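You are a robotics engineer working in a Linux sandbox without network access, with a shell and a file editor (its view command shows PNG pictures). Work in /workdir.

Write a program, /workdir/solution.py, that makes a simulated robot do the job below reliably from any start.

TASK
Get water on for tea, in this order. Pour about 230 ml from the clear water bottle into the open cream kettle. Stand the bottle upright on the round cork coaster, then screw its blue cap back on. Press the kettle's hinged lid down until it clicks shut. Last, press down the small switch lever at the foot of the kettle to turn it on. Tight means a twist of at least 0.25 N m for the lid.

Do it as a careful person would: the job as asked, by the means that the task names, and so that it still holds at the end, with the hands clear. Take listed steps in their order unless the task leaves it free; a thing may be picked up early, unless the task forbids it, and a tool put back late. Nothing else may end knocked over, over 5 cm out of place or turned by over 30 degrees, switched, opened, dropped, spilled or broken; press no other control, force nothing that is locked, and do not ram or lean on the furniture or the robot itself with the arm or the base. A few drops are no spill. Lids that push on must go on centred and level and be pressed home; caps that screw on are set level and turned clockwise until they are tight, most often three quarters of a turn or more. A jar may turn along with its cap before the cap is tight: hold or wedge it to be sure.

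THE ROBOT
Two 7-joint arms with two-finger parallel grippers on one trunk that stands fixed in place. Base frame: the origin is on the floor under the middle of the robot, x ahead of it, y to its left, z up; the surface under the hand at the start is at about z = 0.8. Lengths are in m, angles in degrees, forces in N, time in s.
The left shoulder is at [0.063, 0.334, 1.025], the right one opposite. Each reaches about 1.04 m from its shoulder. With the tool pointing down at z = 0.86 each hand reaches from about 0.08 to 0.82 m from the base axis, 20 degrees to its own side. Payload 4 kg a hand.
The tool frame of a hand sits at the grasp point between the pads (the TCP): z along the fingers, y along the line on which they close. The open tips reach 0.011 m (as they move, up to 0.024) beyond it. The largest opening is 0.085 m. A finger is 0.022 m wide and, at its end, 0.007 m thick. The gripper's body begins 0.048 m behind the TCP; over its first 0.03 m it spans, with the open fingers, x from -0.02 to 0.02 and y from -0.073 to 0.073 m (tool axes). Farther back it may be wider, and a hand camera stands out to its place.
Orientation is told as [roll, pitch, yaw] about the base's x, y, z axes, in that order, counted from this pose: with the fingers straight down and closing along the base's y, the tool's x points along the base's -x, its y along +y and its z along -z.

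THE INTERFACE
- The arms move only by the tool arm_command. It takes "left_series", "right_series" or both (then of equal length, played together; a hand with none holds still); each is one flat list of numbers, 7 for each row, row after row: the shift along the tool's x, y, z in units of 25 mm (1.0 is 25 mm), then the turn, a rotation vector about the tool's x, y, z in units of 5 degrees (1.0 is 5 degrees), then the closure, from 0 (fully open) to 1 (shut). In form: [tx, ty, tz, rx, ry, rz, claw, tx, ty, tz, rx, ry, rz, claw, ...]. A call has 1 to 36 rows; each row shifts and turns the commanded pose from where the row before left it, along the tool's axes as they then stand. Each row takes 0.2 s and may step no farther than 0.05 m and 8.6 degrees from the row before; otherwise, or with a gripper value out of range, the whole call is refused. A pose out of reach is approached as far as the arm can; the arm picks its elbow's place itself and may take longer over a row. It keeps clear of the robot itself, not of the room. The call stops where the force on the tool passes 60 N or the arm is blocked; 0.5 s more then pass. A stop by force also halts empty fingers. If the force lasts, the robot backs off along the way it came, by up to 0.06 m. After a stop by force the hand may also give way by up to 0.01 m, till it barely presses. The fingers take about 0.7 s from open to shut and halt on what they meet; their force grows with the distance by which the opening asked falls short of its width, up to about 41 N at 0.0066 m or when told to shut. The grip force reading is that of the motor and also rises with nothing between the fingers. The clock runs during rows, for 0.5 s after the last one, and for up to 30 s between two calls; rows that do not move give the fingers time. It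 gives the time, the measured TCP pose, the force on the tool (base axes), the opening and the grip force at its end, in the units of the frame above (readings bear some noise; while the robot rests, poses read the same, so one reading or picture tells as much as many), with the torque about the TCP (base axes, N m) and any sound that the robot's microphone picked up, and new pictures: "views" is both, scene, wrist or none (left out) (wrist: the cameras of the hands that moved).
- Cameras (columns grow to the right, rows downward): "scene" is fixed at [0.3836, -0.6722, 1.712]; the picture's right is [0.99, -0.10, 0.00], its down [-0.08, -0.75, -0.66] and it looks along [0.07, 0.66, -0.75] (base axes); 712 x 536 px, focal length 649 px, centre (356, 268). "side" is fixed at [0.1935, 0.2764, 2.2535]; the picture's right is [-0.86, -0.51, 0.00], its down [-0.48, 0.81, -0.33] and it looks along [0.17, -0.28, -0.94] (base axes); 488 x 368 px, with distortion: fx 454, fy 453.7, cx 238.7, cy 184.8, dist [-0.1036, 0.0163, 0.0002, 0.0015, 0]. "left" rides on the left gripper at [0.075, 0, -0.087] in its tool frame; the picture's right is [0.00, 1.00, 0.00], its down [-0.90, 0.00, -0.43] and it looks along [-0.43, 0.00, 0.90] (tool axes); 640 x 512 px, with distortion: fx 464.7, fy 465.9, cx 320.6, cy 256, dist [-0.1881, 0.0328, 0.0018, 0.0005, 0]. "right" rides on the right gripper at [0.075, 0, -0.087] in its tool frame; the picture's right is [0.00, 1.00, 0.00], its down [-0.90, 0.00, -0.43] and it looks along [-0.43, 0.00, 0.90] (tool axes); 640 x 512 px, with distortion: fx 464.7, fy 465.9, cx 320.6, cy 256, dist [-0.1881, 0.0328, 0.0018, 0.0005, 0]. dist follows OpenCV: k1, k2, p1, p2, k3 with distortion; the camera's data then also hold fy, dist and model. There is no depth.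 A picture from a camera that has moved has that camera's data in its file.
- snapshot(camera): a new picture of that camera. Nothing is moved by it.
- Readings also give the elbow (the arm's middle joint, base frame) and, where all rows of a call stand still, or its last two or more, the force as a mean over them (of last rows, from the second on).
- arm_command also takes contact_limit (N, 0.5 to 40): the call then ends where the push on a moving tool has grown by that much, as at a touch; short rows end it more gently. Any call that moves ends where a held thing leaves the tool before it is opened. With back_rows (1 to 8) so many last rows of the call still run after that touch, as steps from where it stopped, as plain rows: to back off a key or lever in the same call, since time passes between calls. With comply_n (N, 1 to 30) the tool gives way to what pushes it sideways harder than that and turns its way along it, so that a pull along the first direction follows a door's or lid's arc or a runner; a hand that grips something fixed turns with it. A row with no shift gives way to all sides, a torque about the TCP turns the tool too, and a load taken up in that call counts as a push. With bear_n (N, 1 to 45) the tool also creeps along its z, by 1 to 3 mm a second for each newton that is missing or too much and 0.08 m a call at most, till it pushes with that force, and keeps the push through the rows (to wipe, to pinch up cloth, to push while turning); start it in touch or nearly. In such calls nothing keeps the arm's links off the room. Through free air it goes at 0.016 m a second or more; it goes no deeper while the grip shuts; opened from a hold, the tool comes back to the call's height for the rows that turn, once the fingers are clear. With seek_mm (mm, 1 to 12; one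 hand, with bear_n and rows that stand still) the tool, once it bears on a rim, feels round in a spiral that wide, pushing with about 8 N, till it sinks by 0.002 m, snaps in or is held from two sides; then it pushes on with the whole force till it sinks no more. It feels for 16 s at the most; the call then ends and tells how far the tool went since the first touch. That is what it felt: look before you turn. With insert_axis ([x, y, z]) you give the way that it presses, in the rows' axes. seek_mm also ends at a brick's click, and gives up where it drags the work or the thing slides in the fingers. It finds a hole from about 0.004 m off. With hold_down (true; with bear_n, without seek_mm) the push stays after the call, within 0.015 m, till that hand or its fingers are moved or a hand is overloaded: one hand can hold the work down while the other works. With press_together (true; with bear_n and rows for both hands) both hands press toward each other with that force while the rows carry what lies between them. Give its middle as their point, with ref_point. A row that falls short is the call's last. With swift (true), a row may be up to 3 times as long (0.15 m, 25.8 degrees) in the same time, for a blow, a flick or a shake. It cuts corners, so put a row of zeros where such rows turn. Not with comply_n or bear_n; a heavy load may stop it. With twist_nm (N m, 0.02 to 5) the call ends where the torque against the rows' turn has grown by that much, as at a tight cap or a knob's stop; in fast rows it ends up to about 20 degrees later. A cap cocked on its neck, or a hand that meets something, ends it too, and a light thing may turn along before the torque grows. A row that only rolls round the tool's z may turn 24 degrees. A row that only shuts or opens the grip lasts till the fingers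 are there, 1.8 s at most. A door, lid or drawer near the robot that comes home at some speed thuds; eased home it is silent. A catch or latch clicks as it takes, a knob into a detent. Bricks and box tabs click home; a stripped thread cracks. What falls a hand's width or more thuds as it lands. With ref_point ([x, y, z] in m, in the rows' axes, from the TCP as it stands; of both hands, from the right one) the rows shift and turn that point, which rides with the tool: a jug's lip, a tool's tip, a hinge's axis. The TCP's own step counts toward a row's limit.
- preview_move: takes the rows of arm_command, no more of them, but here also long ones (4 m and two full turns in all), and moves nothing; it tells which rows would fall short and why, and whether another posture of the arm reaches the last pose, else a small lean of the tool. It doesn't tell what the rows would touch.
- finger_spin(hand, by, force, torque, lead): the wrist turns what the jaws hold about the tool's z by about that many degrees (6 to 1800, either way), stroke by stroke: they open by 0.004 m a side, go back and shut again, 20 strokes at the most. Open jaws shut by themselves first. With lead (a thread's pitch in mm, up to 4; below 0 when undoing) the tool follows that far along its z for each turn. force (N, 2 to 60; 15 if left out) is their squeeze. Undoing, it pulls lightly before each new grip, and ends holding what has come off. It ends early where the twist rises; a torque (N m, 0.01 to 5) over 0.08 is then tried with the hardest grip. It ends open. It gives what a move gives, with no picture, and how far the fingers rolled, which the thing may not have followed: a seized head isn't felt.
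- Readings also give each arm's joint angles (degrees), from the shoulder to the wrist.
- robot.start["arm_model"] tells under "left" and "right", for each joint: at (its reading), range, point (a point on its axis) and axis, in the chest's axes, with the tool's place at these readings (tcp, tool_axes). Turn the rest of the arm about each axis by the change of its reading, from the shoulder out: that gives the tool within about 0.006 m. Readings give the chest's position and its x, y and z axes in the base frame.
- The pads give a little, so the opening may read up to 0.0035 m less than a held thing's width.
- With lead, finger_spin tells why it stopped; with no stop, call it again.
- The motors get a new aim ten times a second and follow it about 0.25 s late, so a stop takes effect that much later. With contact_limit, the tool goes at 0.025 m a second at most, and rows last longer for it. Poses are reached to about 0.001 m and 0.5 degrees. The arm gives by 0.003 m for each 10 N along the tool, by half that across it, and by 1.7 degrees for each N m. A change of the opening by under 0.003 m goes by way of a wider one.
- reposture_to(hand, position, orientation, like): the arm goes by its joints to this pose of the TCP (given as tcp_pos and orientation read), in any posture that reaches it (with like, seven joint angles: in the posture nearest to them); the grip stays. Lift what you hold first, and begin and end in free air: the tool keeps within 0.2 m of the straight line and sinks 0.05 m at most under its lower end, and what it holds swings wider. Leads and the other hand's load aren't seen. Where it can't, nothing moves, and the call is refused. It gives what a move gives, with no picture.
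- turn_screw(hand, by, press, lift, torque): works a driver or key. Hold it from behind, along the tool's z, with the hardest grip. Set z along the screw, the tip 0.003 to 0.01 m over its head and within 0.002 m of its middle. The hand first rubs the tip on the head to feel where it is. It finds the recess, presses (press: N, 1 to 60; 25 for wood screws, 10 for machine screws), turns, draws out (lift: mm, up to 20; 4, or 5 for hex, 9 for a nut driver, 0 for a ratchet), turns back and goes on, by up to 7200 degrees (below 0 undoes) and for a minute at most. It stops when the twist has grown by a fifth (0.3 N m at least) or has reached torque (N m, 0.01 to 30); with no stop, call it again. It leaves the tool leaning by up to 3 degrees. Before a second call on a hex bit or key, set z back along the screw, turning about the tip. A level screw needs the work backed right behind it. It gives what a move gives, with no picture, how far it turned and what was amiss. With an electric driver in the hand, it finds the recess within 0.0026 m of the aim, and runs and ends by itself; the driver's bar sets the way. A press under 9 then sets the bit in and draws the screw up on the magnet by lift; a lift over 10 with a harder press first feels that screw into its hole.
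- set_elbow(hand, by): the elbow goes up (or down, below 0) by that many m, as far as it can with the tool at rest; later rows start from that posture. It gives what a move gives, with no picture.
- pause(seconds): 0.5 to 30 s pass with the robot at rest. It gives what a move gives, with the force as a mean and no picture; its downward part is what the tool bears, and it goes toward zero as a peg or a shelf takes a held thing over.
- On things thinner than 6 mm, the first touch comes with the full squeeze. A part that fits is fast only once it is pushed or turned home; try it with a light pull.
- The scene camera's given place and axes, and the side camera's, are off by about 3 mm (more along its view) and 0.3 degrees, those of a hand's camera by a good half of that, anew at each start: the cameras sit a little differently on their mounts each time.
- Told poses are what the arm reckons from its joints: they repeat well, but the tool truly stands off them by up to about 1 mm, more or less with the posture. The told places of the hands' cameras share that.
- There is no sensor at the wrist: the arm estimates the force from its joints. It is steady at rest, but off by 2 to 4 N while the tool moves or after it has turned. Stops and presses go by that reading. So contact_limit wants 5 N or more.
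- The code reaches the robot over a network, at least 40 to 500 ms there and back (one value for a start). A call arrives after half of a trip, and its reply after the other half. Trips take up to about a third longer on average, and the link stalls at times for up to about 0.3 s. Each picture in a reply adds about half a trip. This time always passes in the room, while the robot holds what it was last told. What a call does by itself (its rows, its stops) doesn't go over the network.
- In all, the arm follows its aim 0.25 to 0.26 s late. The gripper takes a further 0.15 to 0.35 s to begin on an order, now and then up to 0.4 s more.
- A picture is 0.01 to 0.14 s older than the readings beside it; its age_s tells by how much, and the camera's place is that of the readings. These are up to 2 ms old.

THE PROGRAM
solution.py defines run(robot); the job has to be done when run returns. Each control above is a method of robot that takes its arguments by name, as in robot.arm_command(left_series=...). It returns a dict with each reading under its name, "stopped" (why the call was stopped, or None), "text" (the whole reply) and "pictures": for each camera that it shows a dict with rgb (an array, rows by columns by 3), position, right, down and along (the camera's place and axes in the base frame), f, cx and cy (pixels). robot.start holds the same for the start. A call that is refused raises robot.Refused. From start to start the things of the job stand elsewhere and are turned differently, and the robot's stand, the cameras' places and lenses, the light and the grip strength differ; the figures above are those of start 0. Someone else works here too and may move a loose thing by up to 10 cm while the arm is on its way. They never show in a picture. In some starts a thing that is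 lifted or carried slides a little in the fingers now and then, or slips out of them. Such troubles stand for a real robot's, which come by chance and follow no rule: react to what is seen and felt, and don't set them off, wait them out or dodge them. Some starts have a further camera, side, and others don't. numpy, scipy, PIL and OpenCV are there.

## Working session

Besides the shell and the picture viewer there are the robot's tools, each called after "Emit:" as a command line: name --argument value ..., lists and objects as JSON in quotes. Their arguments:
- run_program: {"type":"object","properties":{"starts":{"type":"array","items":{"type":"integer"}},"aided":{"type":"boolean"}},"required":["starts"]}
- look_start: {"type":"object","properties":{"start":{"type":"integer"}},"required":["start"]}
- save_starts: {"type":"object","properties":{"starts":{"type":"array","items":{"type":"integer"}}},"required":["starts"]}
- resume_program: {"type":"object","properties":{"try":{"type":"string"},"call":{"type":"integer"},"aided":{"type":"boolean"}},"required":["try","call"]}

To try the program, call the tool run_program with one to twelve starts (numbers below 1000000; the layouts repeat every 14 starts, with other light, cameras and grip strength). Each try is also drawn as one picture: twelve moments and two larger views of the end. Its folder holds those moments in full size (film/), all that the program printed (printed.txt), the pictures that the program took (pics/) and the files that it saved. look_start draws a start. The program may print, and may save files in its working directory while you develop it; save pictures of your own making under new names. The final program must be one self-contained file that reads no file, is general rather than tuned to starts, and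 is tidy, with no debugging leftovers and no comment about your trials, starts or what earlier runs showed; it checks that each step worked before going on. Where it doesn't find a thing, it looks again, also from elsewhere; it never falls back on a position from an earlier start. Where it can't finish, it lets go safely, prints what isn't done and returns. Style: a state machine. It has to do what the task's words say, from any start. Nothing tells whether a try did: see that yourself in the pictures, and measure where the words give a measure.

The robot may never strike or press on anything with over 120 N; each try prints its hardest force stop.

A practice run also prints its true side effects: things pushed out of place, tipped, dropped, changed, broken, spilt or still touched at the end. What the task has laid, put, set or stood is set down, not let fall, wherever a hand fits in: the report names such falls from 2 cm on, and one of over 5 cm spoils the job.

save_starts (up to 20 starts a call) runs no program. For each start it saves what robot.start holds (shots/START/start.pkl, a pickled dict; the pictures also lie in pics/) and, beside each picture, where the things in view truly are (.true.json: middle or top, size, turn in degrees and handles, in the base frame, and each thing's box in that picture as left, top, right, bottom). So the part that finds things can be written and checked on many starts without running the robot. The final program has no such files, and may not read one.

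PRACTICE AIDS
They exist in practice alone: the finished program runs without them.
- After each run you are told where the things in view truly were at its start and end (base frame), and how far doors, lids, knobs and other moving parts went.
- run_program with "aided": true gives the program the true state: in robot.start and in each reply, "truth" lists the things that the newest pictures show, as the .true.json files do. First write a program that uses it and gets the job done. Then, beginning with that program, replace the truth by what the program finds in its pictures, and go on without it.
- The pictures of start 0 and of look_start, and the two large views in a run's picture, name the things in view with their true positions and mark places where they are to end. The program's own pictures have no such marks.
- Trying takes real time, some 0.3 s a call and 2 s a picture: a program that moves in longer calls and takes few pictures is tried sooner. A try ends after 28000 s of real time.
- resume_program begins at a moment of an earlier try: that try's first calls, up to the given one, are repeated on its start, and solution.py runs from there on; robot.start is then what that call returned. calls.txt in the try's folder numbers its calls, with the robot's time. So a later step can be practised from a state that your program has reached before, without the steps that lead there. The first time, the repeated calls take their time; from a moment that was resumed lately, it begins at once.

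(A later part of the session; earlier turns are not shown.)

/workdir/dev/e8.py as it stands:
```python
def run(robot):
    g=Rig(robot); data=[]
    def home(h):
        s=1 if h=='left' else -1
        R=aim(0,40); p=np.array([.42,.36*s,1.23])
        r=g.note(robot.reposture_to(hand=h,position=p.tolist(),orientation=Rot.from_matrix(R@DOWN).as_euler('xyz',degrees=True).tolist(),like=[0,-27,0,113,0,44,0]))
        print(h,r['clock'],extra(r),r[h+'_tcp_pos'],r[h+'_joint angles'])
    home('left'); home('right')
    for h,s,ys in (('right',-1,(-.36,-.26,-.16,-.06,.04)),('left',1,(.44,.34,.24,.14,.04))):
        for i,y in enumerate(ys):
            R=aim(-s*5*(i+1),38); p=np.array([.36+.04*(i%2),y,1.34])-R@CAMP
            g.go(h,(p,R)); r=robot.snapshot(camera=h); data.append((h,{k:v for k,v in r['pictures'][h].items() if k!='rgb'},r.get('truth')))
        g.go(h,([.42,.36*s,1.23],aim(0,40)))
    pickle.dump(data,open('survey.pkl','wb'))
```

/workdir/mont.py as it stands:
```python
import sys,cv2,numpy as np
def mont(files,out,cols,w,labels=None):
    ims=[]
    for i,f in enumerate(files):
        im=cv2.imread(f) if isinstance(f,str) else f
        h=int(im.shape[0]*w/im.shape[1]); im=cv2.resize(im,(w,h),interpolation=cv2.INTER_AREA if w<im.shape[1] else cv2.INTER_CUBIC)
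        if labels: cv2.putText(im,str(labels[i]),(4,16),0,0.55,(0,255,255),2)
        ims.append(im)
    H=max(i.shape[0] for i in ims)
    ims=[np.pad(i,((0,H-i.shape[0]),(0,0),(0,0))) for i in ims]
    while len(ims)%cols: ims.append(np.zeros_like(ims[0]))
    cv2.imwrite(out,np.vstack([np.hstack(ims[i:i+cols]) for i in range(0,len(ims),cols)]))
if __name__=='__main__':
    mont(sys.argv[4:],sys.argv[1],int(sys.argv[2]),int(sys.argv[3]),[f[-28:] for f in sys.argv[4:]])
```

Emit:
run_program --starts '[1,6]' --aided true

```text
start 1: the program ran to its end; ended at 36 s after 24 calls; force stops 0; side effects: none; picture: runs/010_start1/film.png
truly, at the start (base frame, m): water bottle middle [0.773, 0.127, 0.906], turned -108.0 degrees; kettle middle [0.65, -0.234, 0.914], turned -90.0 degrees; coaster top [0.476, 0.31, 0.806], turned -93.0 degrees; kettle lid middle [0.65, -0.255, 1.072], turned to 82.0 degrees (shut 0.0, open 82.0); kettle switch middle [0.553, -0.258, 0.838], turned to 0.0 degrees (shut 0.0, open 14.0); teaspoon middle [0.485, -0.1, 0.807], turned -85.0 degrees
truly, at the end (base frame, m): water bottle middle [0.773, 0.127, 0.906], turned -108.0 degrees; kettle middle [0.65, -0.234, 0.914], turned -90.0 degrees; coaster top [0.476, 0.31, 0.806], turned -93.0 degrees; kettle lid middle [0.65, -0.255, 1.072], turned to 82.0 degrees (shut 0.0, open 82.0); kettle switch middle [0.553, -0.258, 0.838], turned to 0.0 degrees (shut 0.0, open 14.0); spray bottle trigger middle [0.72, 0.317, 1.025], turned to -0.0 degrees (shut 0.0, open 20.0); coaster middle [0.476, 0.31, 0.803], turned -93.0 degrees; bookend middle [0.72, 0.328, 1.56], turned -90.0 degrees; hymnal middle [0.713, 0.388, 1.57], turned -90.0 degrees
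truly, parts that move: kettle lid turns from 0 (shut) to 82 (open) degrees: 82 at the start, 82 to 82 on the way, 82 at the end; kettle switch turns from 0 (shut) to 14 (open) degrees: 0 at the start, 0 to 0 on the way, 0 at the end; spray bottle trigger turns from 0 (shut) to 20 (open) degrees: -0 at the start, -0 to -0 on the way, -0 at the end
left 7.9 [] [0.4197, 0.3604, 1.23] [2.8, -27.1, 7.4, 111.7, -1.1, 45.3, 5.9]
right 16.1 [] [0.4197, -0.3596, 1.2303] [2.8, -27.0, 7.2, 111.5, -1.0, 45.5, 5.8]
right t 16.9 p [ 0.3822 -0.359   1.226 ] err mm [-0.1 -1.  -1.3] deg 0.4 q [7.6, -34.2, 12.6, 116.0, -2.7, 46.0, 12.1] F [2.2, 0.9, 3.8]
right t 18.5 p [ 0.4225 -0.2553  1.228 ] err mm [0.5 0.8 0.7] deg 0.3 q [4.4, -26.4, -4.4, 113.0, -3.6, 41.5, 2.1] F [2.0, 1.4, 3.2]
right t 19.9 p [ 0.3816 -0.1544  1.2274] err mm [-0.  -0.2  0.1] deg 0.2 q [0.3, -28.6, -22.8, 111.8, -3.0, 43.3, -9.5] F [2.6, 0.8, 3.6]
right t 21.4 p [ 0.4212 -0.0528  1.2284] err mm [ 0.2 -0.5  1.1] deg 0.2 q [-11.0, -17.2, -45.4, 103.0, 4.0, 39.2, -20.7] F [2.2, 1.5, 3.6]
right t 22.8 p [0.3791 0.0494 1.227 ] err mm [-1.2 -0.1 -0.3] deg 0.2 q [-26.4, -16.4, -73.3, 96.2, 9.6, 41.4, -32.7] F [3.1, 0.4, 3.4]
right t 25.9 p [ 0.4215 -0.3603  1.2277] err mm [ 1.5 -0.3 -2.3] deg 0.3 q [5.1, -27.0, 8.7, 112.0, 0.3, 44.8, 4.5] F [2.3, 2.8, 4.4]
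left t 27.2 p [0.3819 0.4375 1.227 ] err mm [-0.4 -0.5 -0.3] deg 0.3 q [14.3, -34.3, 30.0, 112.7, -3.2, 48.7, 25.2] F [-3.3, 1.9, 1.7]
left t 28.6 p [0.4236 0.3375 1.2278] err mm [1.6 1.4 0.5] deg 0.7 q [12.2, -27.9, 14.7, 113.3, -5.7, 43.2, 15.8] F [-1.4, 2.5, 1.3]
left t 30.0 p [0.3808 0.2337 1.2272] err mm [-0.8 -0.5 -0.1] deg 0.2 q [8.1, -31.8, -4.0, 115.1, -5.8, 44.8, 4.8] F [-1.2, 2.0, 2.4]
left t 31.4 p [0.4201 0.1318 1.2272] err mm [-0.9 -0.5 -0.1] deg 0.2 q [3.4, -21.4, -20.9, 109.5, -3.8, 38.8, -4.6] F [-4.1, 1.1, 3.1]
left t 33.0 p [0.3797 0.0311 1.228 ] err mm [-0.6  0.6  0.7] deg 0.4 q [-3.3, -20.3, -41.6, 105.3, 0.8, 39.3, -18.2] F [-0.2, 0.8, 0.9]
left t 35.7 p [0.4203 0.3607 1.2297] err mm [ 0.3  0.7 -0.3] deg 0.2 q [3.5, -27.0, 8.0, 111.6, -0.8, 45.3, 5.8] F [-4.9, 0.6, 3.3]

start 6: the program ran to its end; ended at 33 s after 24 calls; force stops 0; side effects: none; picture: runs/010_start6/film.png
truly, at the start (base frame, m): water bottle middle [0.741, 0.116, 0.906], turned -107.0 degrees; kettle middle [0.6, -0.233, 0.914], turned -90.0 degrees; coaster top [0.443, 0.304, 0.806], turned -103.0 degrees; kettle lid middle [0.601, -0.255, 1.072], turned to 82.0 degrees (shut 0.0, open 82.0); kettle switch middle [0.503, -0.257, 0.838], turned to 0.0 degrees (shut 0.0, open 14.0); teaspoon middle [0.435, -0.1, 0.807], turned -85.0 degrees
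truly, at the end (base frame, m): water bottle middle [0.741, 0.116, 0.906], turned -107.0 degrees; kettle middle [0.6, -0.233, 0.914], turned -90.0 degrees; coaster top [0.443, 0.304, 0.806], turned -103.0 degrees; kettle lid middle [0.601, -0.255, 1.072], turned to 82.0 degrees (shut 0.0, open 82.0); kettle switch middle [0.503, -0.257, 0.838], turned to 0.0 degrees (shut 0.0, open 14.0); spray bottle trigger middle [0.67, 0.317, 1.025], turned to -0.0 degrees (shut 0.0, open 20.0); bookend middle [0.67, 0.328, 1.56], turned -90.0 degrees; hymnal middle [0.663, 0.388, 1.57], turned -90.0 degrees; spray bottle middle [0.67, 0.28, 0.935], turned -90.0 degrees; coaster middle [0.443, 0.304, 0.803], turned -103.0 degrees; daily readings book middle [0.668, 0.414, 1.582], turned -90.0 degrees
truly, parts that move: kettle lid turns from 0 (shut) to 82 (open) degrees: 82 at the start, 82 to 82 on the way, 82 at the end; kettle switch turns from 0 (shut) to 14 (open) degrees: 0 at the start, 0 to 0 on the way, 0 at the end; spray bottle trigger turns from 0 (shut) to 20 (open) degrees: -0 at the start, -0 to -0 on the way, -0 at the end
left 7.9 [] [0.42, 0.3602, 1.2302] [3.3, -27.1, 7.6, 111.6, -0.6, 45.3, 5.2]
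right 15.3 [] [0.4204, -0.3602, 1.2299] [3.7, -27.1, 7.6, 111.8, 0.0, 45.1, 4.8]
right t 16.2 p [ 0.3818 -0.3576  1.2276] err mm [-0.5  0.4  0.3] deg 0.4 q [8.3, -34.2, 12.5, 115.4, -2.0, 46.7, 10.8] F [-5.7, -2.8, 2.6]
right t 17.5 p [ 0.422  -0.2559  1.2272] err mm [-0.   0.2 -0.1] deg 0.4 q [5.3, -26.4, -4.1, 113.0, -2.6, 41.7, 1.2] F [-5.7, -1.8, 2.3]
right t 18.7 p [ 0.382  -0.1544  1.2274] err mm [ 0.4 -0.2  0.1] deg 0.3 q [1.2, -28.5, -22.4, 112.0, -2.2, 42.9, -10.2] F [-6.2, -4.7, 3.1]
right t 20.0 p [ 0.4208 -0.0521  1.2276] err mm [-0.2  0.2  0.3] deg 0.3 q [-12.0, -17.5, -46.2, 103.2, 3.5, 39.1, -20.7] F [-6.1, -4.5, 3.5]
right t 21.3 p [0.3798 0.049  1.2275] err mm [-0.5 -0.5  0.2] deg 0.3 q [-26.3, -16.8, -72.6, 96.5, 8.6, 40.9, -31.9] F [-5.1, -4.2, 3.7]
right t 24.1 p [ 0.4218 -0.3605  1.2294] err mm [ 1.8 -0.5 -0.6] deg 0.7 q [4.6, -26.7, 8.6, 111.4, -0.4, 45.4, 5.7] F [-6.5, -2.1, 1.6]
left t 25.3 p [0.3819 0.4377 1.227 ] err mm [-0.4 -0.3 -0.3] deg 0.3 q [14.8, -34.4, 30.0, 112.7, -2.5, 48.7, 24.5] F [2.2, -3.7, 0.9]
left t 26.6 p [0.4228 0.3369 1.2273] err mm [ 0.8  0.8 -0. ] deg 0.6 q [12.4, -28.0, 14.5, 113.3, -4.8, 43.3, 15.2] F [-0.1, -2.0, 0.9]
left t 27.9 p [0.3805 0.2343 1.228 ] err mm [-1.1  0.1  0.7] deg 0.2 q [8.5, -31.9, -3.7, 115.1, -5.4, 44.7, 4.2] F [2.0, -2.3, 0.1]
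left t 29.1 p [0.4205 0.1316 1.2279] err mm [-0.5 -0.7  0.6] deg 0.5 q [4.4, -21.3, -20.1, 109.5, -3.6, 38.7, -4.6] F [0.7, -2.3, -0.8]
left t 30.4 p [0.3805 0.0307 1.2267] err mm [ 0.2  0.2 -0.6] deg 0.4 q [-3.7, -20.0, -42.6, 105.1, 2.0, 39.5, -19.6] F [0.6, -2.5, -0.7]
left t 32.9 p [0.4221 0.3602 1.2299] err mm [ 2.1  0.2 -0.1] deg 0.8 q [4.6, -26.8, 8.9, 111.4, -1.1, 45.4, 6.0] F [1.7, -3.8, 0.4]
```

```bash
cd /workdir/dev; sed -i 's/g.go(h,(p,R)); r=/g.send(h,g.rows(h,[(p,R)])); r=/; s/g.go(h,(\[.42,.36\*s,1.23\],aim(0,40)))/g.send(h,g.rows(h,[([.42,.36*s,1.23],aim(0,40))]))/; /print(h,r/d' e8.py; cat base.py e8.py > ../solution.py; cd ..; python3 - <<'E'
from mont import mont
import glob
f=sorted(glob.glob('runs/010_start1/pics/*_right.png')+glob.glob('runs/010_start1/pics/*_left.png')); print(f)
mont(f[-10:],'v/a.png',4,480,[x[-13:] for x in f[-10:]])
E
```

```text
['runs/010_start1/pics/000_left.png', 'runs/010_start1/pics/000_right.png', 'runs/010_start1/pics/006_right.png', 'runs/010_start1/pics/008_right.png', 'runs/010_start1/pics/010_right.png', 'runs/010_start1/pics/013_right.png', 'runs/010_start1/pics/015_right.png', 'runs/010_start1/pics/019_left.png', 'runs/010_start1/pics/021_left.png', 'runs/010_start1/pics/023_left.png', 'runs/010_start1/pics/025_left.png', 'runs/010_start1/pics/028_left.png']
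```

View /workdir/v/a.png

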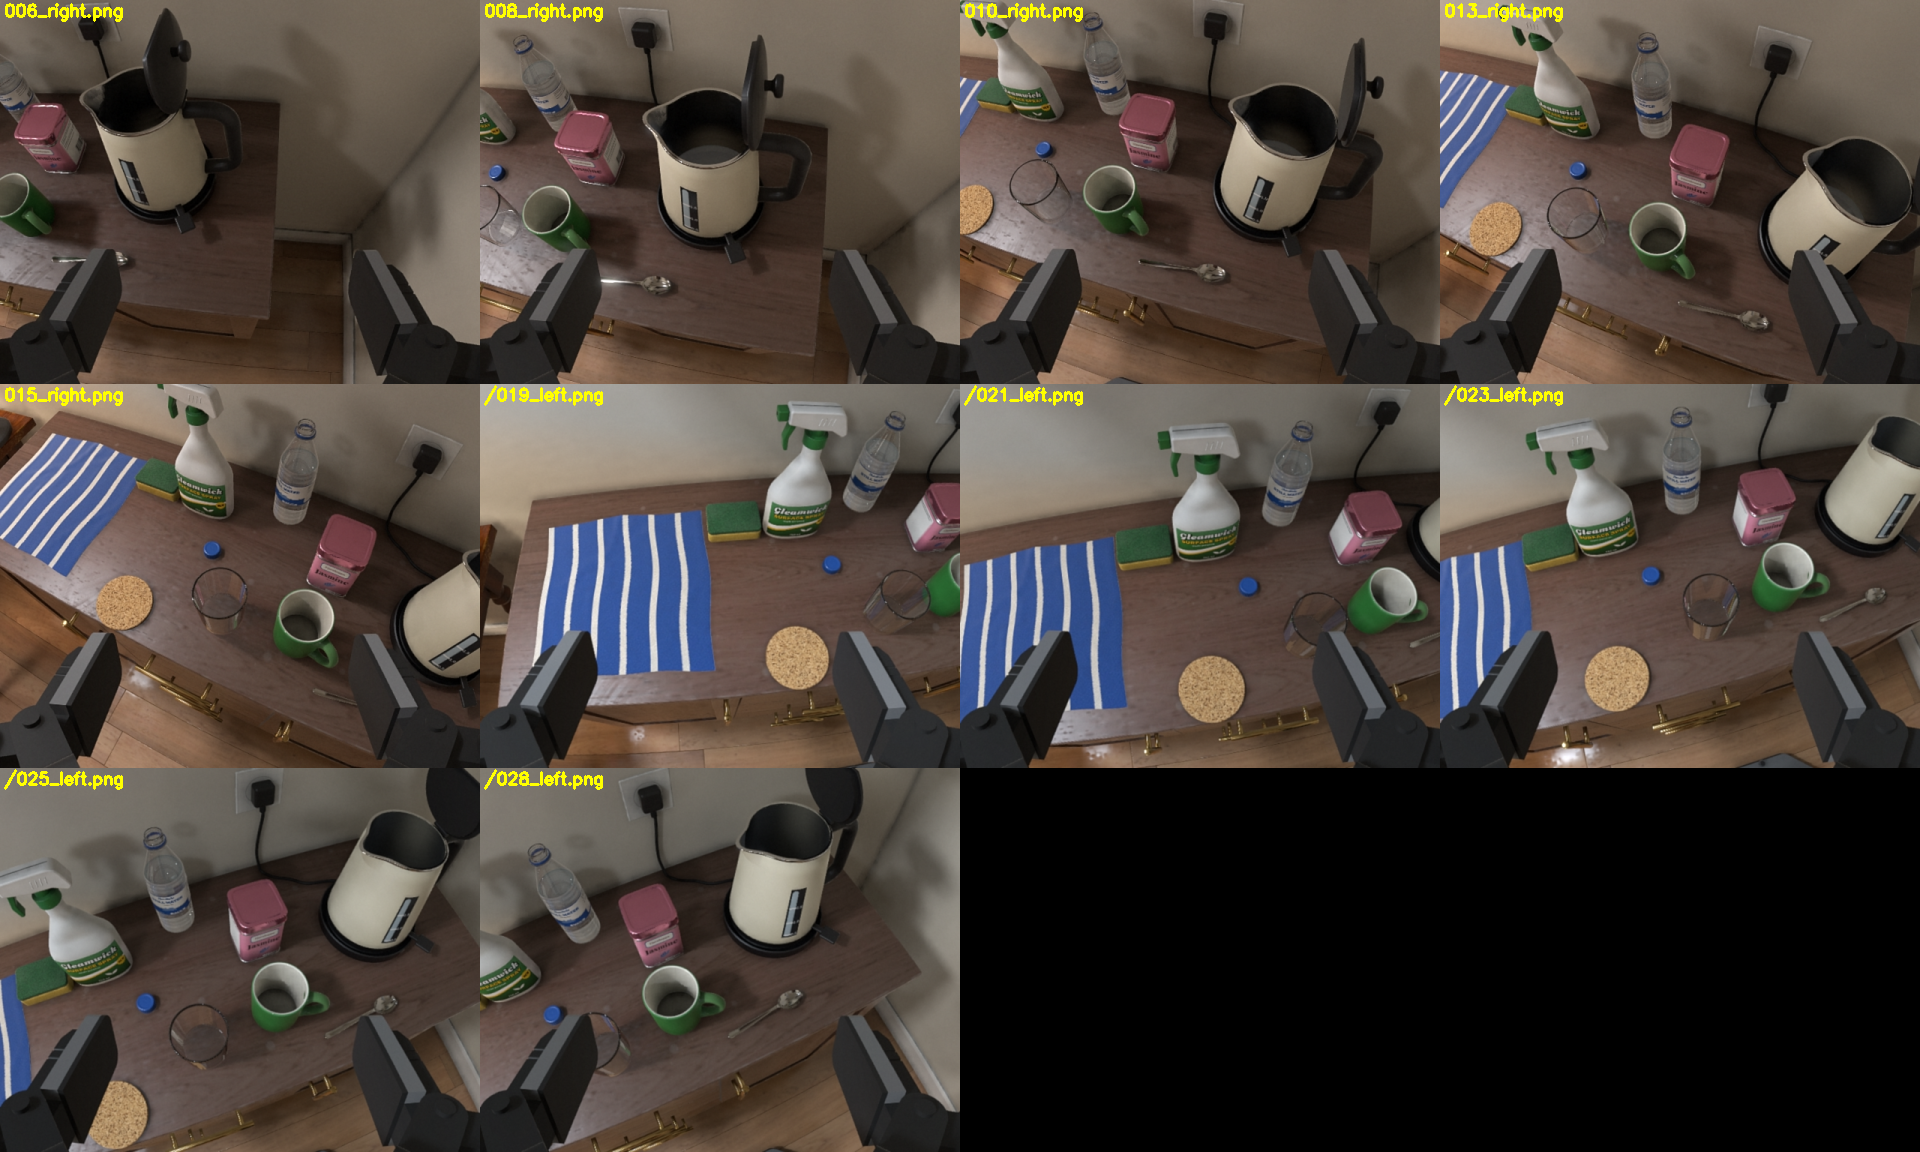

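```bash
cd /workdir/dev; sed -i 's/R=aim(-s\*5\*(i+1),38); p=np.array(\[.36+.04\*(i%2),y,1.34\])/R=aim(-s*5*(i+1),39-7*(i%2)); p=np.array([.35+.05*(i%2),y,1.34])/' e8.py; cat e8.py | grep aim; cat base.py e8.py > ../solution.py
```

```text
        R=aim(0,40); p=np.array([.42,.36*s,1.23])
            R=aim(-s*5*(i+1),39-7*(i%2)); p=np.array([.35+.05*(i%2),y,1.34])-R@CAMP
        g.send(h,g.rows(h,[([.42,.36*s,1.23],aim(0,40))]))
```

Emit:
run_program --starts '[0,2,3,4,5,7,8,9,10,11,12,13]' --aided true

```text
start 0: the program ran to its end; ended at 41 s after 24 calls; force stops 0; side effects: none; picture: runs/011_start0/film.png
truly, at the start (base frame, m): water bottle middle [0.716, -0.034, 0.906], turned 76.0 degrees; kettle middle [0.55, -0.284, 0.914], turned -90.0 degrees; coaster top [0.428, 0.259, 0.806], turned 88.0 degrees; kettle lid middle [0.55, -0.305, 1.072], turned to 82.0 degrees (shut 0.0, open 82.0); kettle switch middle [0.453, -0.308, 0.838], turned to 0.0 degrees (shut 0.0, open 14.0); lid middle [0.58, -0.04, 0.907], turned -90.0 degrees; mug middle [0.44, -0.04, 0.847], turned -120.0 degrees; tumbler middle [0.43, 0.1, 0.846], turned -90.0 degrees; teaspoon middle [0.385, -0.15, 0.807], turned -85.0 degrees; tea tin middle [0.58, -0.04, 0.856], turned -90.0 degrees; spray bottle middle [0.62, 0.23, 0.935], turned -90.0 degrees
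truly, at the end (base frame, m): water bottle middle [0.716, -0.034, 0.906], turned 76.0 degrees; kettle middle [0.55, -0.284, 0.914], turned -90.0 degrees; coaster top [0.428, 0.259, 0.806], turned 88.0 degrees; kettle lid middle [0.55, -0.305, 1.072], turned to 82.0 degrees (shut 0.0, open 82.0); kettle switch middle [0.453, -0.308, 0.838], turned to 0.0 degrees (shut 0.0, open 14.0); bookend middle [0.62, 0.278, 1.56], turned -90.0 degrees; hymnal middle [0.613, 0.338, 1.57], turned -90.0 degrees; daily readings book middle [0.618, 0.363, 1.582], turned -90.0 degrees; spray bottle middle [0.62, 0.23, 0.935], turned -90.0 degrees; word studies book middle [0.628, 0.396, 1.595], turned -90.0 degrees; second commentary volume middle [0.633, 0.436, 1.602], turned -90.0 degrees; coaster middle [0.428, 0.259, 0.803], turned 88.0 degrees; first commentary volume middle [0.633, 0.473, 1.602], turned -90.0 degrees
truly, parts that move: kettle lid turns from 0 (shut) to 82 (open) degrees: 82 at the start, 82 to 82 on the way, 82 at the end; kettle switch turns from 0 (shut) to 14 (open) degrees: 0 at the start, 0 to 0 on the way, 0 at the end; spray bottle trigger turns from 0 (shut) to 20 (open) degrees: -0 at the start, -0 to -0 on the way, -0 at the end

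start 2: the program ran to its end; ended at 40 s after 24 calls; force stops 0; side effects: none; picture: runs/011_start2/film.png
truly, at the start (base frame, m): water bottle middle [0.669, 0.131, 0.906], turned 5.0 degrees; kettle middle [0.55, -0.234, 0.914], turned -90.0 degrees; coaster top [0.408, 0.293, 0.806], turned -109.0 degrees; kettle lid middle [0.55, -0.255, 1.072], turned to 82.0 degrees (shut 0.0, open 82.0); kettle switch middle [0.453, -0.258, 0.838], turned to 0.0 degrees (shut 0.0, open 14.0); lid middle [0.58, 0.01, 0.907], turned -90.0 degrees; spray bottle trigger middle [0.62, 0.317, 1.025], turned to -0.0 degrees (shut 0.0, open 20.0); mug middle [0.44, 0.01, 0.847], turned -120.0 degrees; tumbler middle [0.43, 0.15, 0.846], turned -90.0 degrees; teaspoon middle [0.385, -0.1, 0.807], turned -85.0 degrees; tea tin middle [0.58, 0.01, 0.856], turned -90.0 degrees
truly, at the end (base frame, m): water bottle middle [0.669, 0.131, 0.906], turned 5.0 degrees; kettle middle [0.55, -0.234, 0.914], turned -90.0 degrees; coaster top [0.408, 0.293, 0.806], turned -109.0 degrees; kettle lid middle [0.55, -0.255, 1.072], turned to 82.0 degrees (shut 0.0, open 82.0); kettle switch middle [0.453, -0.258, 0.838], turned to 0.0 degrees (shut 0.0, open 14.0); spray bottle trigger middle [0.62, 0.317, 1.025], turned to -0.0 degrees (shut 0.0, open 20.0); bookend middle [0.62, 0.328, 1.56], turned -90.0 degrees; hymnal middle [0.613, 0.388, 1.57], turned -90.0 degrees; spray bottle middle [0.62, 0.28, 0.935], turned -90.0 degrees; daily readings book middle [0.618, 0.413, 1.582], turned -90.0 degrees; word studies book middle [0.628, 0.446, 1.595], turned -90.0 degrees; coaster middle [0.408, 0.293, 0.803], turned -109.0 degrees; second commentary volume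 middle [0.633, 0.486, 1.602], turned -90.0 degrees
truly, parts that move: kettle lid turns from 0 (shut) to 82 (open) degrees: 82 at the start, 82 to 82 on the way, 82 at the end; kettle switch turns from 0 (shut) to 14 (open) degrees: 0 at the start, 0 to 0 on the way, 0 at the end; spray bottle trigger turns from 0 (shut) to 20 (open) degrees: -0 at the start, -0 to -0 on the way, -0 at the end

start 3: the program ran to its end; ended at 45 s after 24 calls; force stops 0; side effects: none; picture: runs/011_start3/film.png
truly, at the start (base frame, m): water bottle middle [0.701, 0.12, 0.906], turned 88.0 degrees; kettle middle [0.65, -0.284, 0.914], turned -90.0 degrees; coaster top [0.525, 0.263, 0.806], turned -25.0 degrees; kettle lid middle [0.65, -0.305, 1.072], turned to 82.0 degrees (shut 0.0, open 82.0); kettle switch middle [0.553, -0.308, 0.838], turned to 0.0 degrees (shut 0.0, open 14.0); tumbler middle [0.53, 0.1, 0.846], turned -90.0 degrees; mug middle [0.54, -0.04, 0.847], turned -120.0 degrees; teaspoon middle [0.485, -0.15, 0.807], turned -85.0 degrees; spray bottle trigger middle [0.72, 0.267, 1.025], turned to -0.0 degrees (shut 0.0, open 20.0)
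truly, at the end (base frame, m): water bottle middle [0.701, 0.12, 0.906], turned 88.0 degrees; kettle middle [0.65, -0.284, 0.914], turned -90.0 degrees; coaster top [0.525, 0.263, 0.806], turned -25.0 degrees; kettle lid middle [0.65, -0.305, 1.072], turned to 82.0 degrees (shut 0.0, open 82.0); kettle switch middle [0.553, -0.308, 0.838], turned to 0.0 degrees (shut 0.0, open 14.0); bookend middle [0.72, 0.278, 1.56], turned -90.0 degrees; coaster middle [0.525, 0.263, 0.803], turned -25.0 degrees; hymnal middle [0.713, 0.338, 1.57], turned -90.0 degrees
truly, parts that move: kettle lid turns from 0 (shut) to 82 (open) degrees: 82 at the start, 82 to 82 on the way, 82 at the end; kettle switch turns from 0 (shut) to 14 (open) degrees: 0 at the start, 0 to 0 on the way, 0 at the end; spray bottle trigger turns from 0 (shut) to 20 (open) degrees: -0 at the start, -0 to -0 on the way, -0 at the end

start 4: the program ran to its end; ended at 38 s after 24 calls; force stops 0; side effects: none; picture: runs/011_start4/film.png
truly, at the start (base frame, m): water bottle middle [0.702, 0.113, 0.906], turned -32.0 degrees; kettle middle [0.6, -0.234, 0.914], turned -90.0 degrees; coaster top [0.447, 0.356, 0.806], turned -84.0 degrees; kettle lid middle [0.6, -0.255, 1.072], turned to 82.0 degrees (shut 0.0, open 82.0); kettle switch middle [0.503, -0.258, 0.838], turned to 0.0 degrees (shut 0.0, open 14.0); teaspoon middle [0.435, -0.1, 0.807], turned -85.0 degrees
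truly, at the end (base frame, m): water bottle middle [0.702, 0.113, 0.906], turned -32.0 degrees; kettle middle [0.6, -0.234, 0.914], turned -90.0 degrees; coaster top [0.447, 0.356, 0.806], turned -84.0 degrees; kettle lid middle [0.6, -0.255, 1.072], turned to 82.0 degrees (shut 0.0, open 82.0); kettle switch middle [0.503, -0.258, 0.838], turned to 0.0 degrees (shut 0.0, open 14.0); bookend middle [0.67, 0.328, 1.56], turned -90.0 degrees; hymnal middle [0.663, 0.388, 1.57], turned -90.0 degrees; spray bottle middle [0.67, 0.28, 0.935], turned -90.0 degrees; coaster middle [0.447, 0.356, 0.803], turned -84.0 degrees; daily readings book middle [0.668, 0.413, 1.582], turned -90.0 degrees
truly, parts that move: kettle lid turns from 0 (shut) to 82 (open) degrees: 82 at the start, 82 to 82 on the way, 82 at the end; kettle switch turns from 0 (shut) to 14 (open) degrees: 0 at the start, 0 to 0 on the way, 0 at the end; spray bottle trigger turns from 0 (shut) to 20 (open) degrees: -0 at the start, -0 to -0 on the way, -0 at the end

start 5: the program ran to its end; ended at 34 s after 24 calls; force stops 0; side effects: none; picture: runs/011_start5/film.png
truly, at the start (base frame, m): water bottle middle [0.802, 0.168, 0.906], turned -47.0 degrees; kettle middle [0.65, -0.184, 0.914], turned -90.0 degrees; coaster top [0.583, 0.396, 0.806], turned 22.0 degrees; kettle lid middle [0.651, -0.205, 1.072], turned to 82.0 degrees (shut 0.0, open 82.0); kettle switch middle [0.553, -0.208, 0.838], turned to 0.0 degrees (shut 0.0, open 14.0); tumbler middle [0.53, 0.2, 0.846], turned -90.0 degrees; mug middle [0.54, 0.06, 0.847], turned -120.0 degrees
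truly, at the end (base frame, m): water bottle middle [0.802, 0.168, 0.906], turned -47.0 degrees; kettle middle [0.65, -0.184, 0.914], turned -90.0 degrees; coaster top [0.583, 0.396, 0.806], turned 22.0 degrees; kettle lid middle [0.651, -0.205, 1.072], turned to 82.0 degrees (shut 0.0, open 82.0); kettle switch middle [0.553, -0.208, 0.838], turned to 0.0 degrees (shut 0.0, open 14.0); spray bottle trigger middle [0.72, 0.367, 1.025], turned to -0.0 degrees (shut 0.0, open 20.0); bookend middle [0.72, 0.378, 1.56], turned -90.0 degrees; tumbler middle [0.53, 0.2, 0.846], turned -90.0 degrees; spray bottle middle [0.72, 0.33, 0.935], turned -90.0 degrees
truly, parts that move: kettle lid turns from 0 (shut) to 82 (open) degrees: 82 at the start, 82 to 82 on the way, 82 at the end; kettle switch turns from 0 (shut) to 14 (open) degrees: 0 at the start, 0 to 0 on the way, 0 at the end; spray bottle trigger turns from 0 (shut) to 20 (open) degrees: -0 at the start, -0 to -0 on the way, -0 at the end

start 7: the program ran to its end; ended at 35 s after 24 calls; force stops 0; side effects: none; picture: runs/011_start7/film.png
truly, at the start (base frame, m): water bottle middle [0.697, -0.008, 0.906], turned -5.0 degrees; kettle middle [0.55, -0.284, 0.914], turned -90.0 degrees; coaster top [0.466, 0.32, 0.806], turned 70.0 degrees; kettle lid middle [0.55, -0.305, 1.072], turned to 82.0 degrees (shut 0.0, open 82.0); kettle switch middle [0.453, -0.308, 0.838], turned to 0.0 degrees (shut 0.0, open 14.0); teaspoon middle [0.385, -0.15, 0.807], turned -85.0 degrees; mug middle [0.44, -0.04, 0.847], turned -120.0 degrees; lid middle [0.58, -0.04, 0.907], turned -90.0 degrees
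truly, at the end (base frame, m): water bottle middle [0.697, -0.008, 0.906], turned -5.0 degrees; kettle middle [0.55, -0.284, 0.914], turned -90.0 degrees; coaster top [0.466, 0.32, 0.806], turned 70.0 degrees; kettle lid middle [0.55, -0.305, 1.072], turned to 82.0 degrees (shut 0.0, open 82.0); kettle switch middle [0.453, -0.308, 0.838], turned to 0.0 degrees (shut 0.0, open 14.0); bookend middle [0.62, 0.278, 1.56], turned -90.0 degrees; spray bottle middle [0.62, 0.23, 0.935], turned -90.0 degrees; coaster middle [0.466, 0.32, 0.803], turned 70.0 degrees
truly, parts that move: kettle lid turns from 0 (shut) to 82 (open) degrees: 82 at the start, 82 to 82 on the way, 82 at the end; kettle switch turns from 0 (shut) to 14 (open) degrees: 0 at the start, 0 to 0 on the way, 0 at the end; spray bottle trigger turns from 0 (shut) to 20 (open) degrees: -0 at the start, -0 to -0 on the way, -0 at the end

start 8: the program ran to its end; ended at 39 s after 24 calls; force stops 0; side effects: none; picture: runs/011_start8/film.png
truly, at the start (base frame, m): water bottle middle [0.705, 0.111, 0.906], turned 23.0 degrees; kettle middle [0.6, -0.234, 0.914], turned -90.0 degrees; coaster top [0.449, 0.269, 0.806], turned -64.0 degrees; kettle lid middle [0.6, -0.255, 1.072], turned to 82.0 degrees (shut 0.0, open 82.0); kettle switch middle [0.503, -0.258, 0.838], turned to 0.0 degrees (shut 0.0, open 14.0); teaspoon middle [0.435, -0.1, 0.807], turned -85.0 degrees
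truly, at the end (base frame, m): water bottle middle [0.705, 0.111, 0.906], turned 23.0 degrees; kettle middle [0.6, -0.234, 0.914], turned -90.0 degrees; coaster top [0.449, 0.269, 0.806], turned -64.0 degrees; kettle lid middle [0.6, -0.255, 1.072], turned to 82.0 degrees (shut 0.0, open 82.0); kettle switch middle [0.503, -0.258, 0.838], turned to 0.0 degrees (shut 0.0, open 14.0); bookend middle [0.67, 0.328, 1.56], turned -90.0 degrees; hymnal middle [0.663, 0.388, 1.57], turned -90.0 degrees; spray bottle middle [0.67, 0.28, 0.935], turned -90.0 degrees; daily readings book middle [0.668, 0.413, 1.582], turned -90.0 degrees; coaster middle [0.449, 0.269, 0.803], turned -64.0 degrees
truly, parts that move: kettle lid turns from 0 (shut) to 82 (open) degrees: 82 at the start, 82 to 82 on the way, 82 at the end; kettle switch turns from 0 (shut) to 14 (open) degrees: 0 at the start, 0 to 0 on the way, 0 at the end; spray bottle trigger turns from 0 (shut) to 20 (open) degrees: -0 at the start, -0 to -0 on the way, -0 at the end

start 9: the program ran to its end; ended at 37 s after 24 calls; force stops 0; side effects: none; picture: runs/011_start9/film.png
truly, at the start (base frame, m): water bottle middle [0.793, 0.023, 0.906], turned 173.0 degrees; kettle middle [0.65, -0.284, 0.914], turned -90.0 degrees; coaster top [0.529, 0.286, 0.806], turned 64.0 degrees; kettle lid middle [0.65, -0.305, 1.072], turned to 82.0 degrees (shut 0.0, open 82.0); kettle switch middle [0.553, -0.308, 0.838], turned to 0.0 degrees (shut 0.0, open 14.0)
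truly, at the end (base frame, m): water bottle middle [0.793, 0.023, 0.906], turned 173.0 degrees; kettle middle [0.65, -0.284, 0.914], turned -90.0 degrees; coaster top [0.529, 0.286, 0.806], turned 64.0 degrees; kettle lid middle [0.65, -0.305, 1.072], turned to 82.0 degrees (shut 0.0, open 82.0); kettle switch middle [0.553, -0.308, 0.838], turned to 0.0 degrees (shut 0.0, open 14.0); spray bottle trigger middle [0.72, 0.267, 1.025], turned to -0.0 degrees (shut 0.0, open 20.0); bookend middle [0.72, 0.278, 1.56], turned -90.0 degrees; coaster middle [0.529, 0.286, 0.803], turned 64.0 degrees
truly, parts that move: kettle lid turns from 0 (shut) to 82 (open) degrees: 82 at the start, 82 to 82 on the way, 82 at the end; kettle switch turns from 0 (shut) to 14 (open) degrees: 0 at the start, 0 to 0 on the way, 0 at the end; spray bottle trigger turns from 0 (shut) to 20 (open) degrees: -0 at the start, -0 to -0 on the way, -0 at the end

start 10: the program ran to its end; ended at 42 s after 24 calls; force stops 0; side effects: none; picture: runs/011_start10/film.png
truly, at the start (base frame, m): water bottle middle [0.812, 0.177, 0.906], turned 130.0 degrees; kettle middle [0.65, -0.234, 0.914], turned -90.0 degrees; coaster top [0.598, 0.355, 0.806], turned -138.0 degrees; kettle lid middle [0.65, -0.255, 1.072], turned to 82.0 degrees (shut 0.0, open 82.0); kettle switch middle [0.553, -0.258, 0.838], turned to 0.0 degrees (shut 0.0, open 14.0); teaspoon middle [0.485, -0.1, 0.807], turned -85.0 degrees
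truly, at the end (base frame, m): water bottle middle [0.812, 0.177, 0.906], turned 130.0 degrees; kettle middle [0.65, -0.234, 0.914], turned -90.0 degrees; coaster top [0.598, 0.355, 0.806], turned -138.0 degrees; kettle lid middle [0.65, -0.255, 1.072], turned to 82.0 degrees (shut 0.0, open 82.0); kettle switch middle [0.553, -0.258, 0.838], turned to 0.0 degrees (shut 0.0, open 14.0); bookend middle [0.72, 0.328, 1.56], turned -90.0 degrees
truly, parts that move: kettle lid turns from 0 (shut) to 82 (open) degrees: 82 at the start, 82 to 82 on the way, 82 at the end; kettle switch turns from 0 (shut) to 14 (open) degrees: 0 at the start, 0 to 0 on the way, 0 at the end; spray bottle trigger turns from 0 (shut) to 20 (open) degrees: -0 at the start, -0 to -0 on the way, -0 at the end

start 11: the program ran to its end; ended at 44 s after 24 calls; force stops 0; side effects: none; picture: runs/011_start11/film.png
truly, at the start (base frame, m): water bottle middle [0.696, -0.037, 0.906], turned 100.0 degrees; kettle middle [0.55, -0.284, 0.914], turned -90.0 degrees; coaster top [0.444, 0.284, 0.806], turned 66.0 degrees; kettle lid middle [0.55, -0.305, 1.072], turned to 82.0 degrees (shut 0.0, open 82.0); kettle switch middle [0.453, -0.308, 0.838], turned to 0.0 degrees (shut 0.0, open 14.0); tumbler middle [0.43, 0.1, 0.846], turned -90.0 degrees; lid middle [0.58, -0.04, 0.907], turned -90.0 degrees; mug middle [0.44, -0.04, 0.847], turned -120.0 degrees; teaspoon middle [0.385, -0.15, 0.807], turned -85.0 degrees; spray bottle middle [0.62, 0.23, 0.935], turned -90.0 degrees
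truly, at the end (base frame, m): water bottle middle [0.696, -0.037, 0.906], turned 100.0 degrees; kettle middle [0.55, -0.284, 0.914], turned -90.0 degrees; coaster top [0.444, 0.284, 0.806], turned 66.0 degrees; kettle lid middle [0.55, -0.305, 1.072], turned to 82.0 degrees (shut 0.0, open 82.0); kettle switch middle [0.453, -0.308, 0.838], turned to 0.0 degrees (shut 0.0, open 14.0); bookend middle [0.62, 0.278, 1.56], turned -90.0 degrees; hymnal middle [0.613, 0.338, 1.57], turned -90.0 degrees; daily readings book middle [0.618, 0.363, 1.582], turned -90.0 degrees; spray bottle middle [0.62, 0.23, 0.935], turned -90.0 degrees; word studies book middle [0.628, 0.396, 1.595], turned -90.0 degrees; coaster middle [0.444, 0.284, 0.803], turned 66.0 degrees; second commentary volume middle [0.633, 0.436, 1.602], turned -90.0 degrees
truly, parts that move: kettle lid turns from 0 (shut) to 82 (open) degrees: 82 at the start, 82 to 82 on the way, 82 at the end; kettle switch turns from 0 (shut) to 14 (open) degrees: 0 at the start, 0 to 0 on the way, 0 at the end; spray bottle trigger turns from 0 (shut) to 20 (open) degrees: -0 at the start, -0 to -0 on the way, -0 at the end

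start 12: the program ran to its end; ended at 35 s after 24 calls; force stops 0; side effects: none; picture: runs/011_start12/film.png
truly, at the start (base frame, m): water bottle middle [0.61, 0.206, 0.906], turned 136.0 degrees; kettle middle [0.55, -0.184, 0.914], turned -90.0 degrees; coaster top [0.43, 0.398, 0.806], turned 17.0 degrees; kettle lid middle [0.551, -0.205, 1.072], turned to 82.0 degrees (shut 0.0, open 82.0); kettle switch middle [0.453, -0.208, 0.838], turned to 0.0 degrees (shut 0.0, open 14.0); spray bottle trigger middle [0.62, 0.367, 1.025], turned to -0.0 degrees (shut 0.0, open 20.0); tumbler middle [0.43, 0.2, 0.846], turned -90.0 degrees; mug middle [0.44, 0.06, 0.847], turned -120.0 degrees; lid middle [0.58, 0.06, 0.907], turned -90.0 degrees; teaspoon middle [0.385, -0.05, 0.807], turned -85.0 degrees
truly, at the end (base frame, m): water bottle middle [0.61, 0.206, 0.906], turned 136.0 degrees; kettle middle [0.55, -0.184, 0.914], turned -90.0 degrees; coaster top [0.43, 0.398, 0.806], turned 17.0 degrees; kettle lid middle [0.551, -0.205, 1.072], turned to 82.0 degrees (shut 0.0, open 82.0); kettle switch middle [0.453, -0.208, 0.838], turned to 0.0 degrees (shut 0.0, open 14.0); spray bottle trigger middle [0.62, 0.367, 1.025], turned to -0.0 degrees (shut 0.0, open 20.0); bookend middle [0.62, 0.378, 1.56], turned -90.0 degrees; spray bottle middle [0.62, 0.33, 0.935], turned -90.0 degrees; hymnal middle [0.613, 0.438, 1.57], turned -90.0 degrees; daily readings book middle [0.618, 0.463, 1.582], turned -90.0 degrees; coaster middle [0.43, 0.398, 0.803], turned 17.0 degrees; tumbler middle [0.43, 0.2, 0.846], turned -90.0 degrees; word studies book middle [0.628, 0.496, 1.595], turned -90.0 degrees; lid middle [0.53, 0.27, 0.806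], turned -90.0 degrees
truly, parts that move: kettle lid turns from 0 (shut) to 82 (open) degrees: 82 at the start, 82 to 82 on the way, 82 at the end; kettle switch turns from 0 (shut) to 14 (open) degrees: 0 at the start, 0 to 0 on the way, 0 at the end; spray bottle trigger turns from 0 (shut) to 20 (open) degrees: -0 at the start, -0 to -0 on the way, -0 at the end

start 13: the program ran to its end; ended at 36 s after 24 calls; force stops 0; side effects: none; picture: runs/011_start13/film.png
truly, at the start (base frame, m): water bottle middle [0.745, 0.015, 0.906], turned -173.0 degrees; kettle middle [0.6, -0.284, 0.914], turned -90.0 degrees; coaster top [0.499, 0.287, 0.806], turned 32.0 degrees; kettle lid middle [0.6, -0.305, 1.072], turned to 82.0 degrees (shut 0.0, open 82.0); kettle switch middle [0.503, -0.308, 0.838], turned to 0.0 degrees (shut 0.0, open 14.0); spray bottle trigger middle [0.67, 0.267, 1.025], turned to -0.0 degrees (shut 0.0, open 20.0); tumbler middle [0.48, 0.1, 0.846], turned -90.0 degrees; mug middle [0.49, -0.04, 0.847], turned -120.0 degrees; lid middle [0.63, -0.04, 0.907], turned -90.0 degrees; teaspoon middle [0.435, -0.15, 0.807], turned -85.0 degrees
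truly, at the end (base frame, m): water bottle middle [0.745, 0.015, 0.906], turned -173.0 degrees; kettle middle [0.6, -0.284, 0.914], turned -90.0 degrees; coaster top [0.499, 0.287, 0.806], turned 32.0 degrees; kettle lid middle [0.6, -0.305, 1.072], turned to 82.0 degrees (shut 0.0, open 82.0); kettle switch middle [0.503, -0.308, 0.838], turned to 0.0 degrees (shut 0.0, open 14.0); spray bottle trigger middle [0.67, 0.267, 1.025], turned to -0.0 degrees (shut 0.0, open 20.0); bookend middle [0.67, 0.278, 1.56], turned -90.0 degrees; hymnal middle [0.663, 0.338, 1.57], turned -90.0 degrees; daily readings book middle [0.668, 0.363, 1.582], turned -90.0 degrees; spray bottle middle [0.67, 0.23, 0.935], turned -90.0 degrees; coaster middle [0.499, 0.287, 0.803], turned 32.0 degrees; word studies book middle [0.678, 0.396, 1.595], turned -90.0 degrees
truly, parts that move: kettle lid turns from 0 (shut) to 82 (open) degrees: 82 at the start, 82 to 82 on the way, 82 at the end; kettle switch turns from 0 (shut) to 14 (open) degrees: 0 at the start, 0 to 0 on the way, 0 at the end; spray bottle trigger turns from 0 (shut) to 20 (open) degrees: -0 at the start, -0 to -0 on the way, -0 at the end
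```

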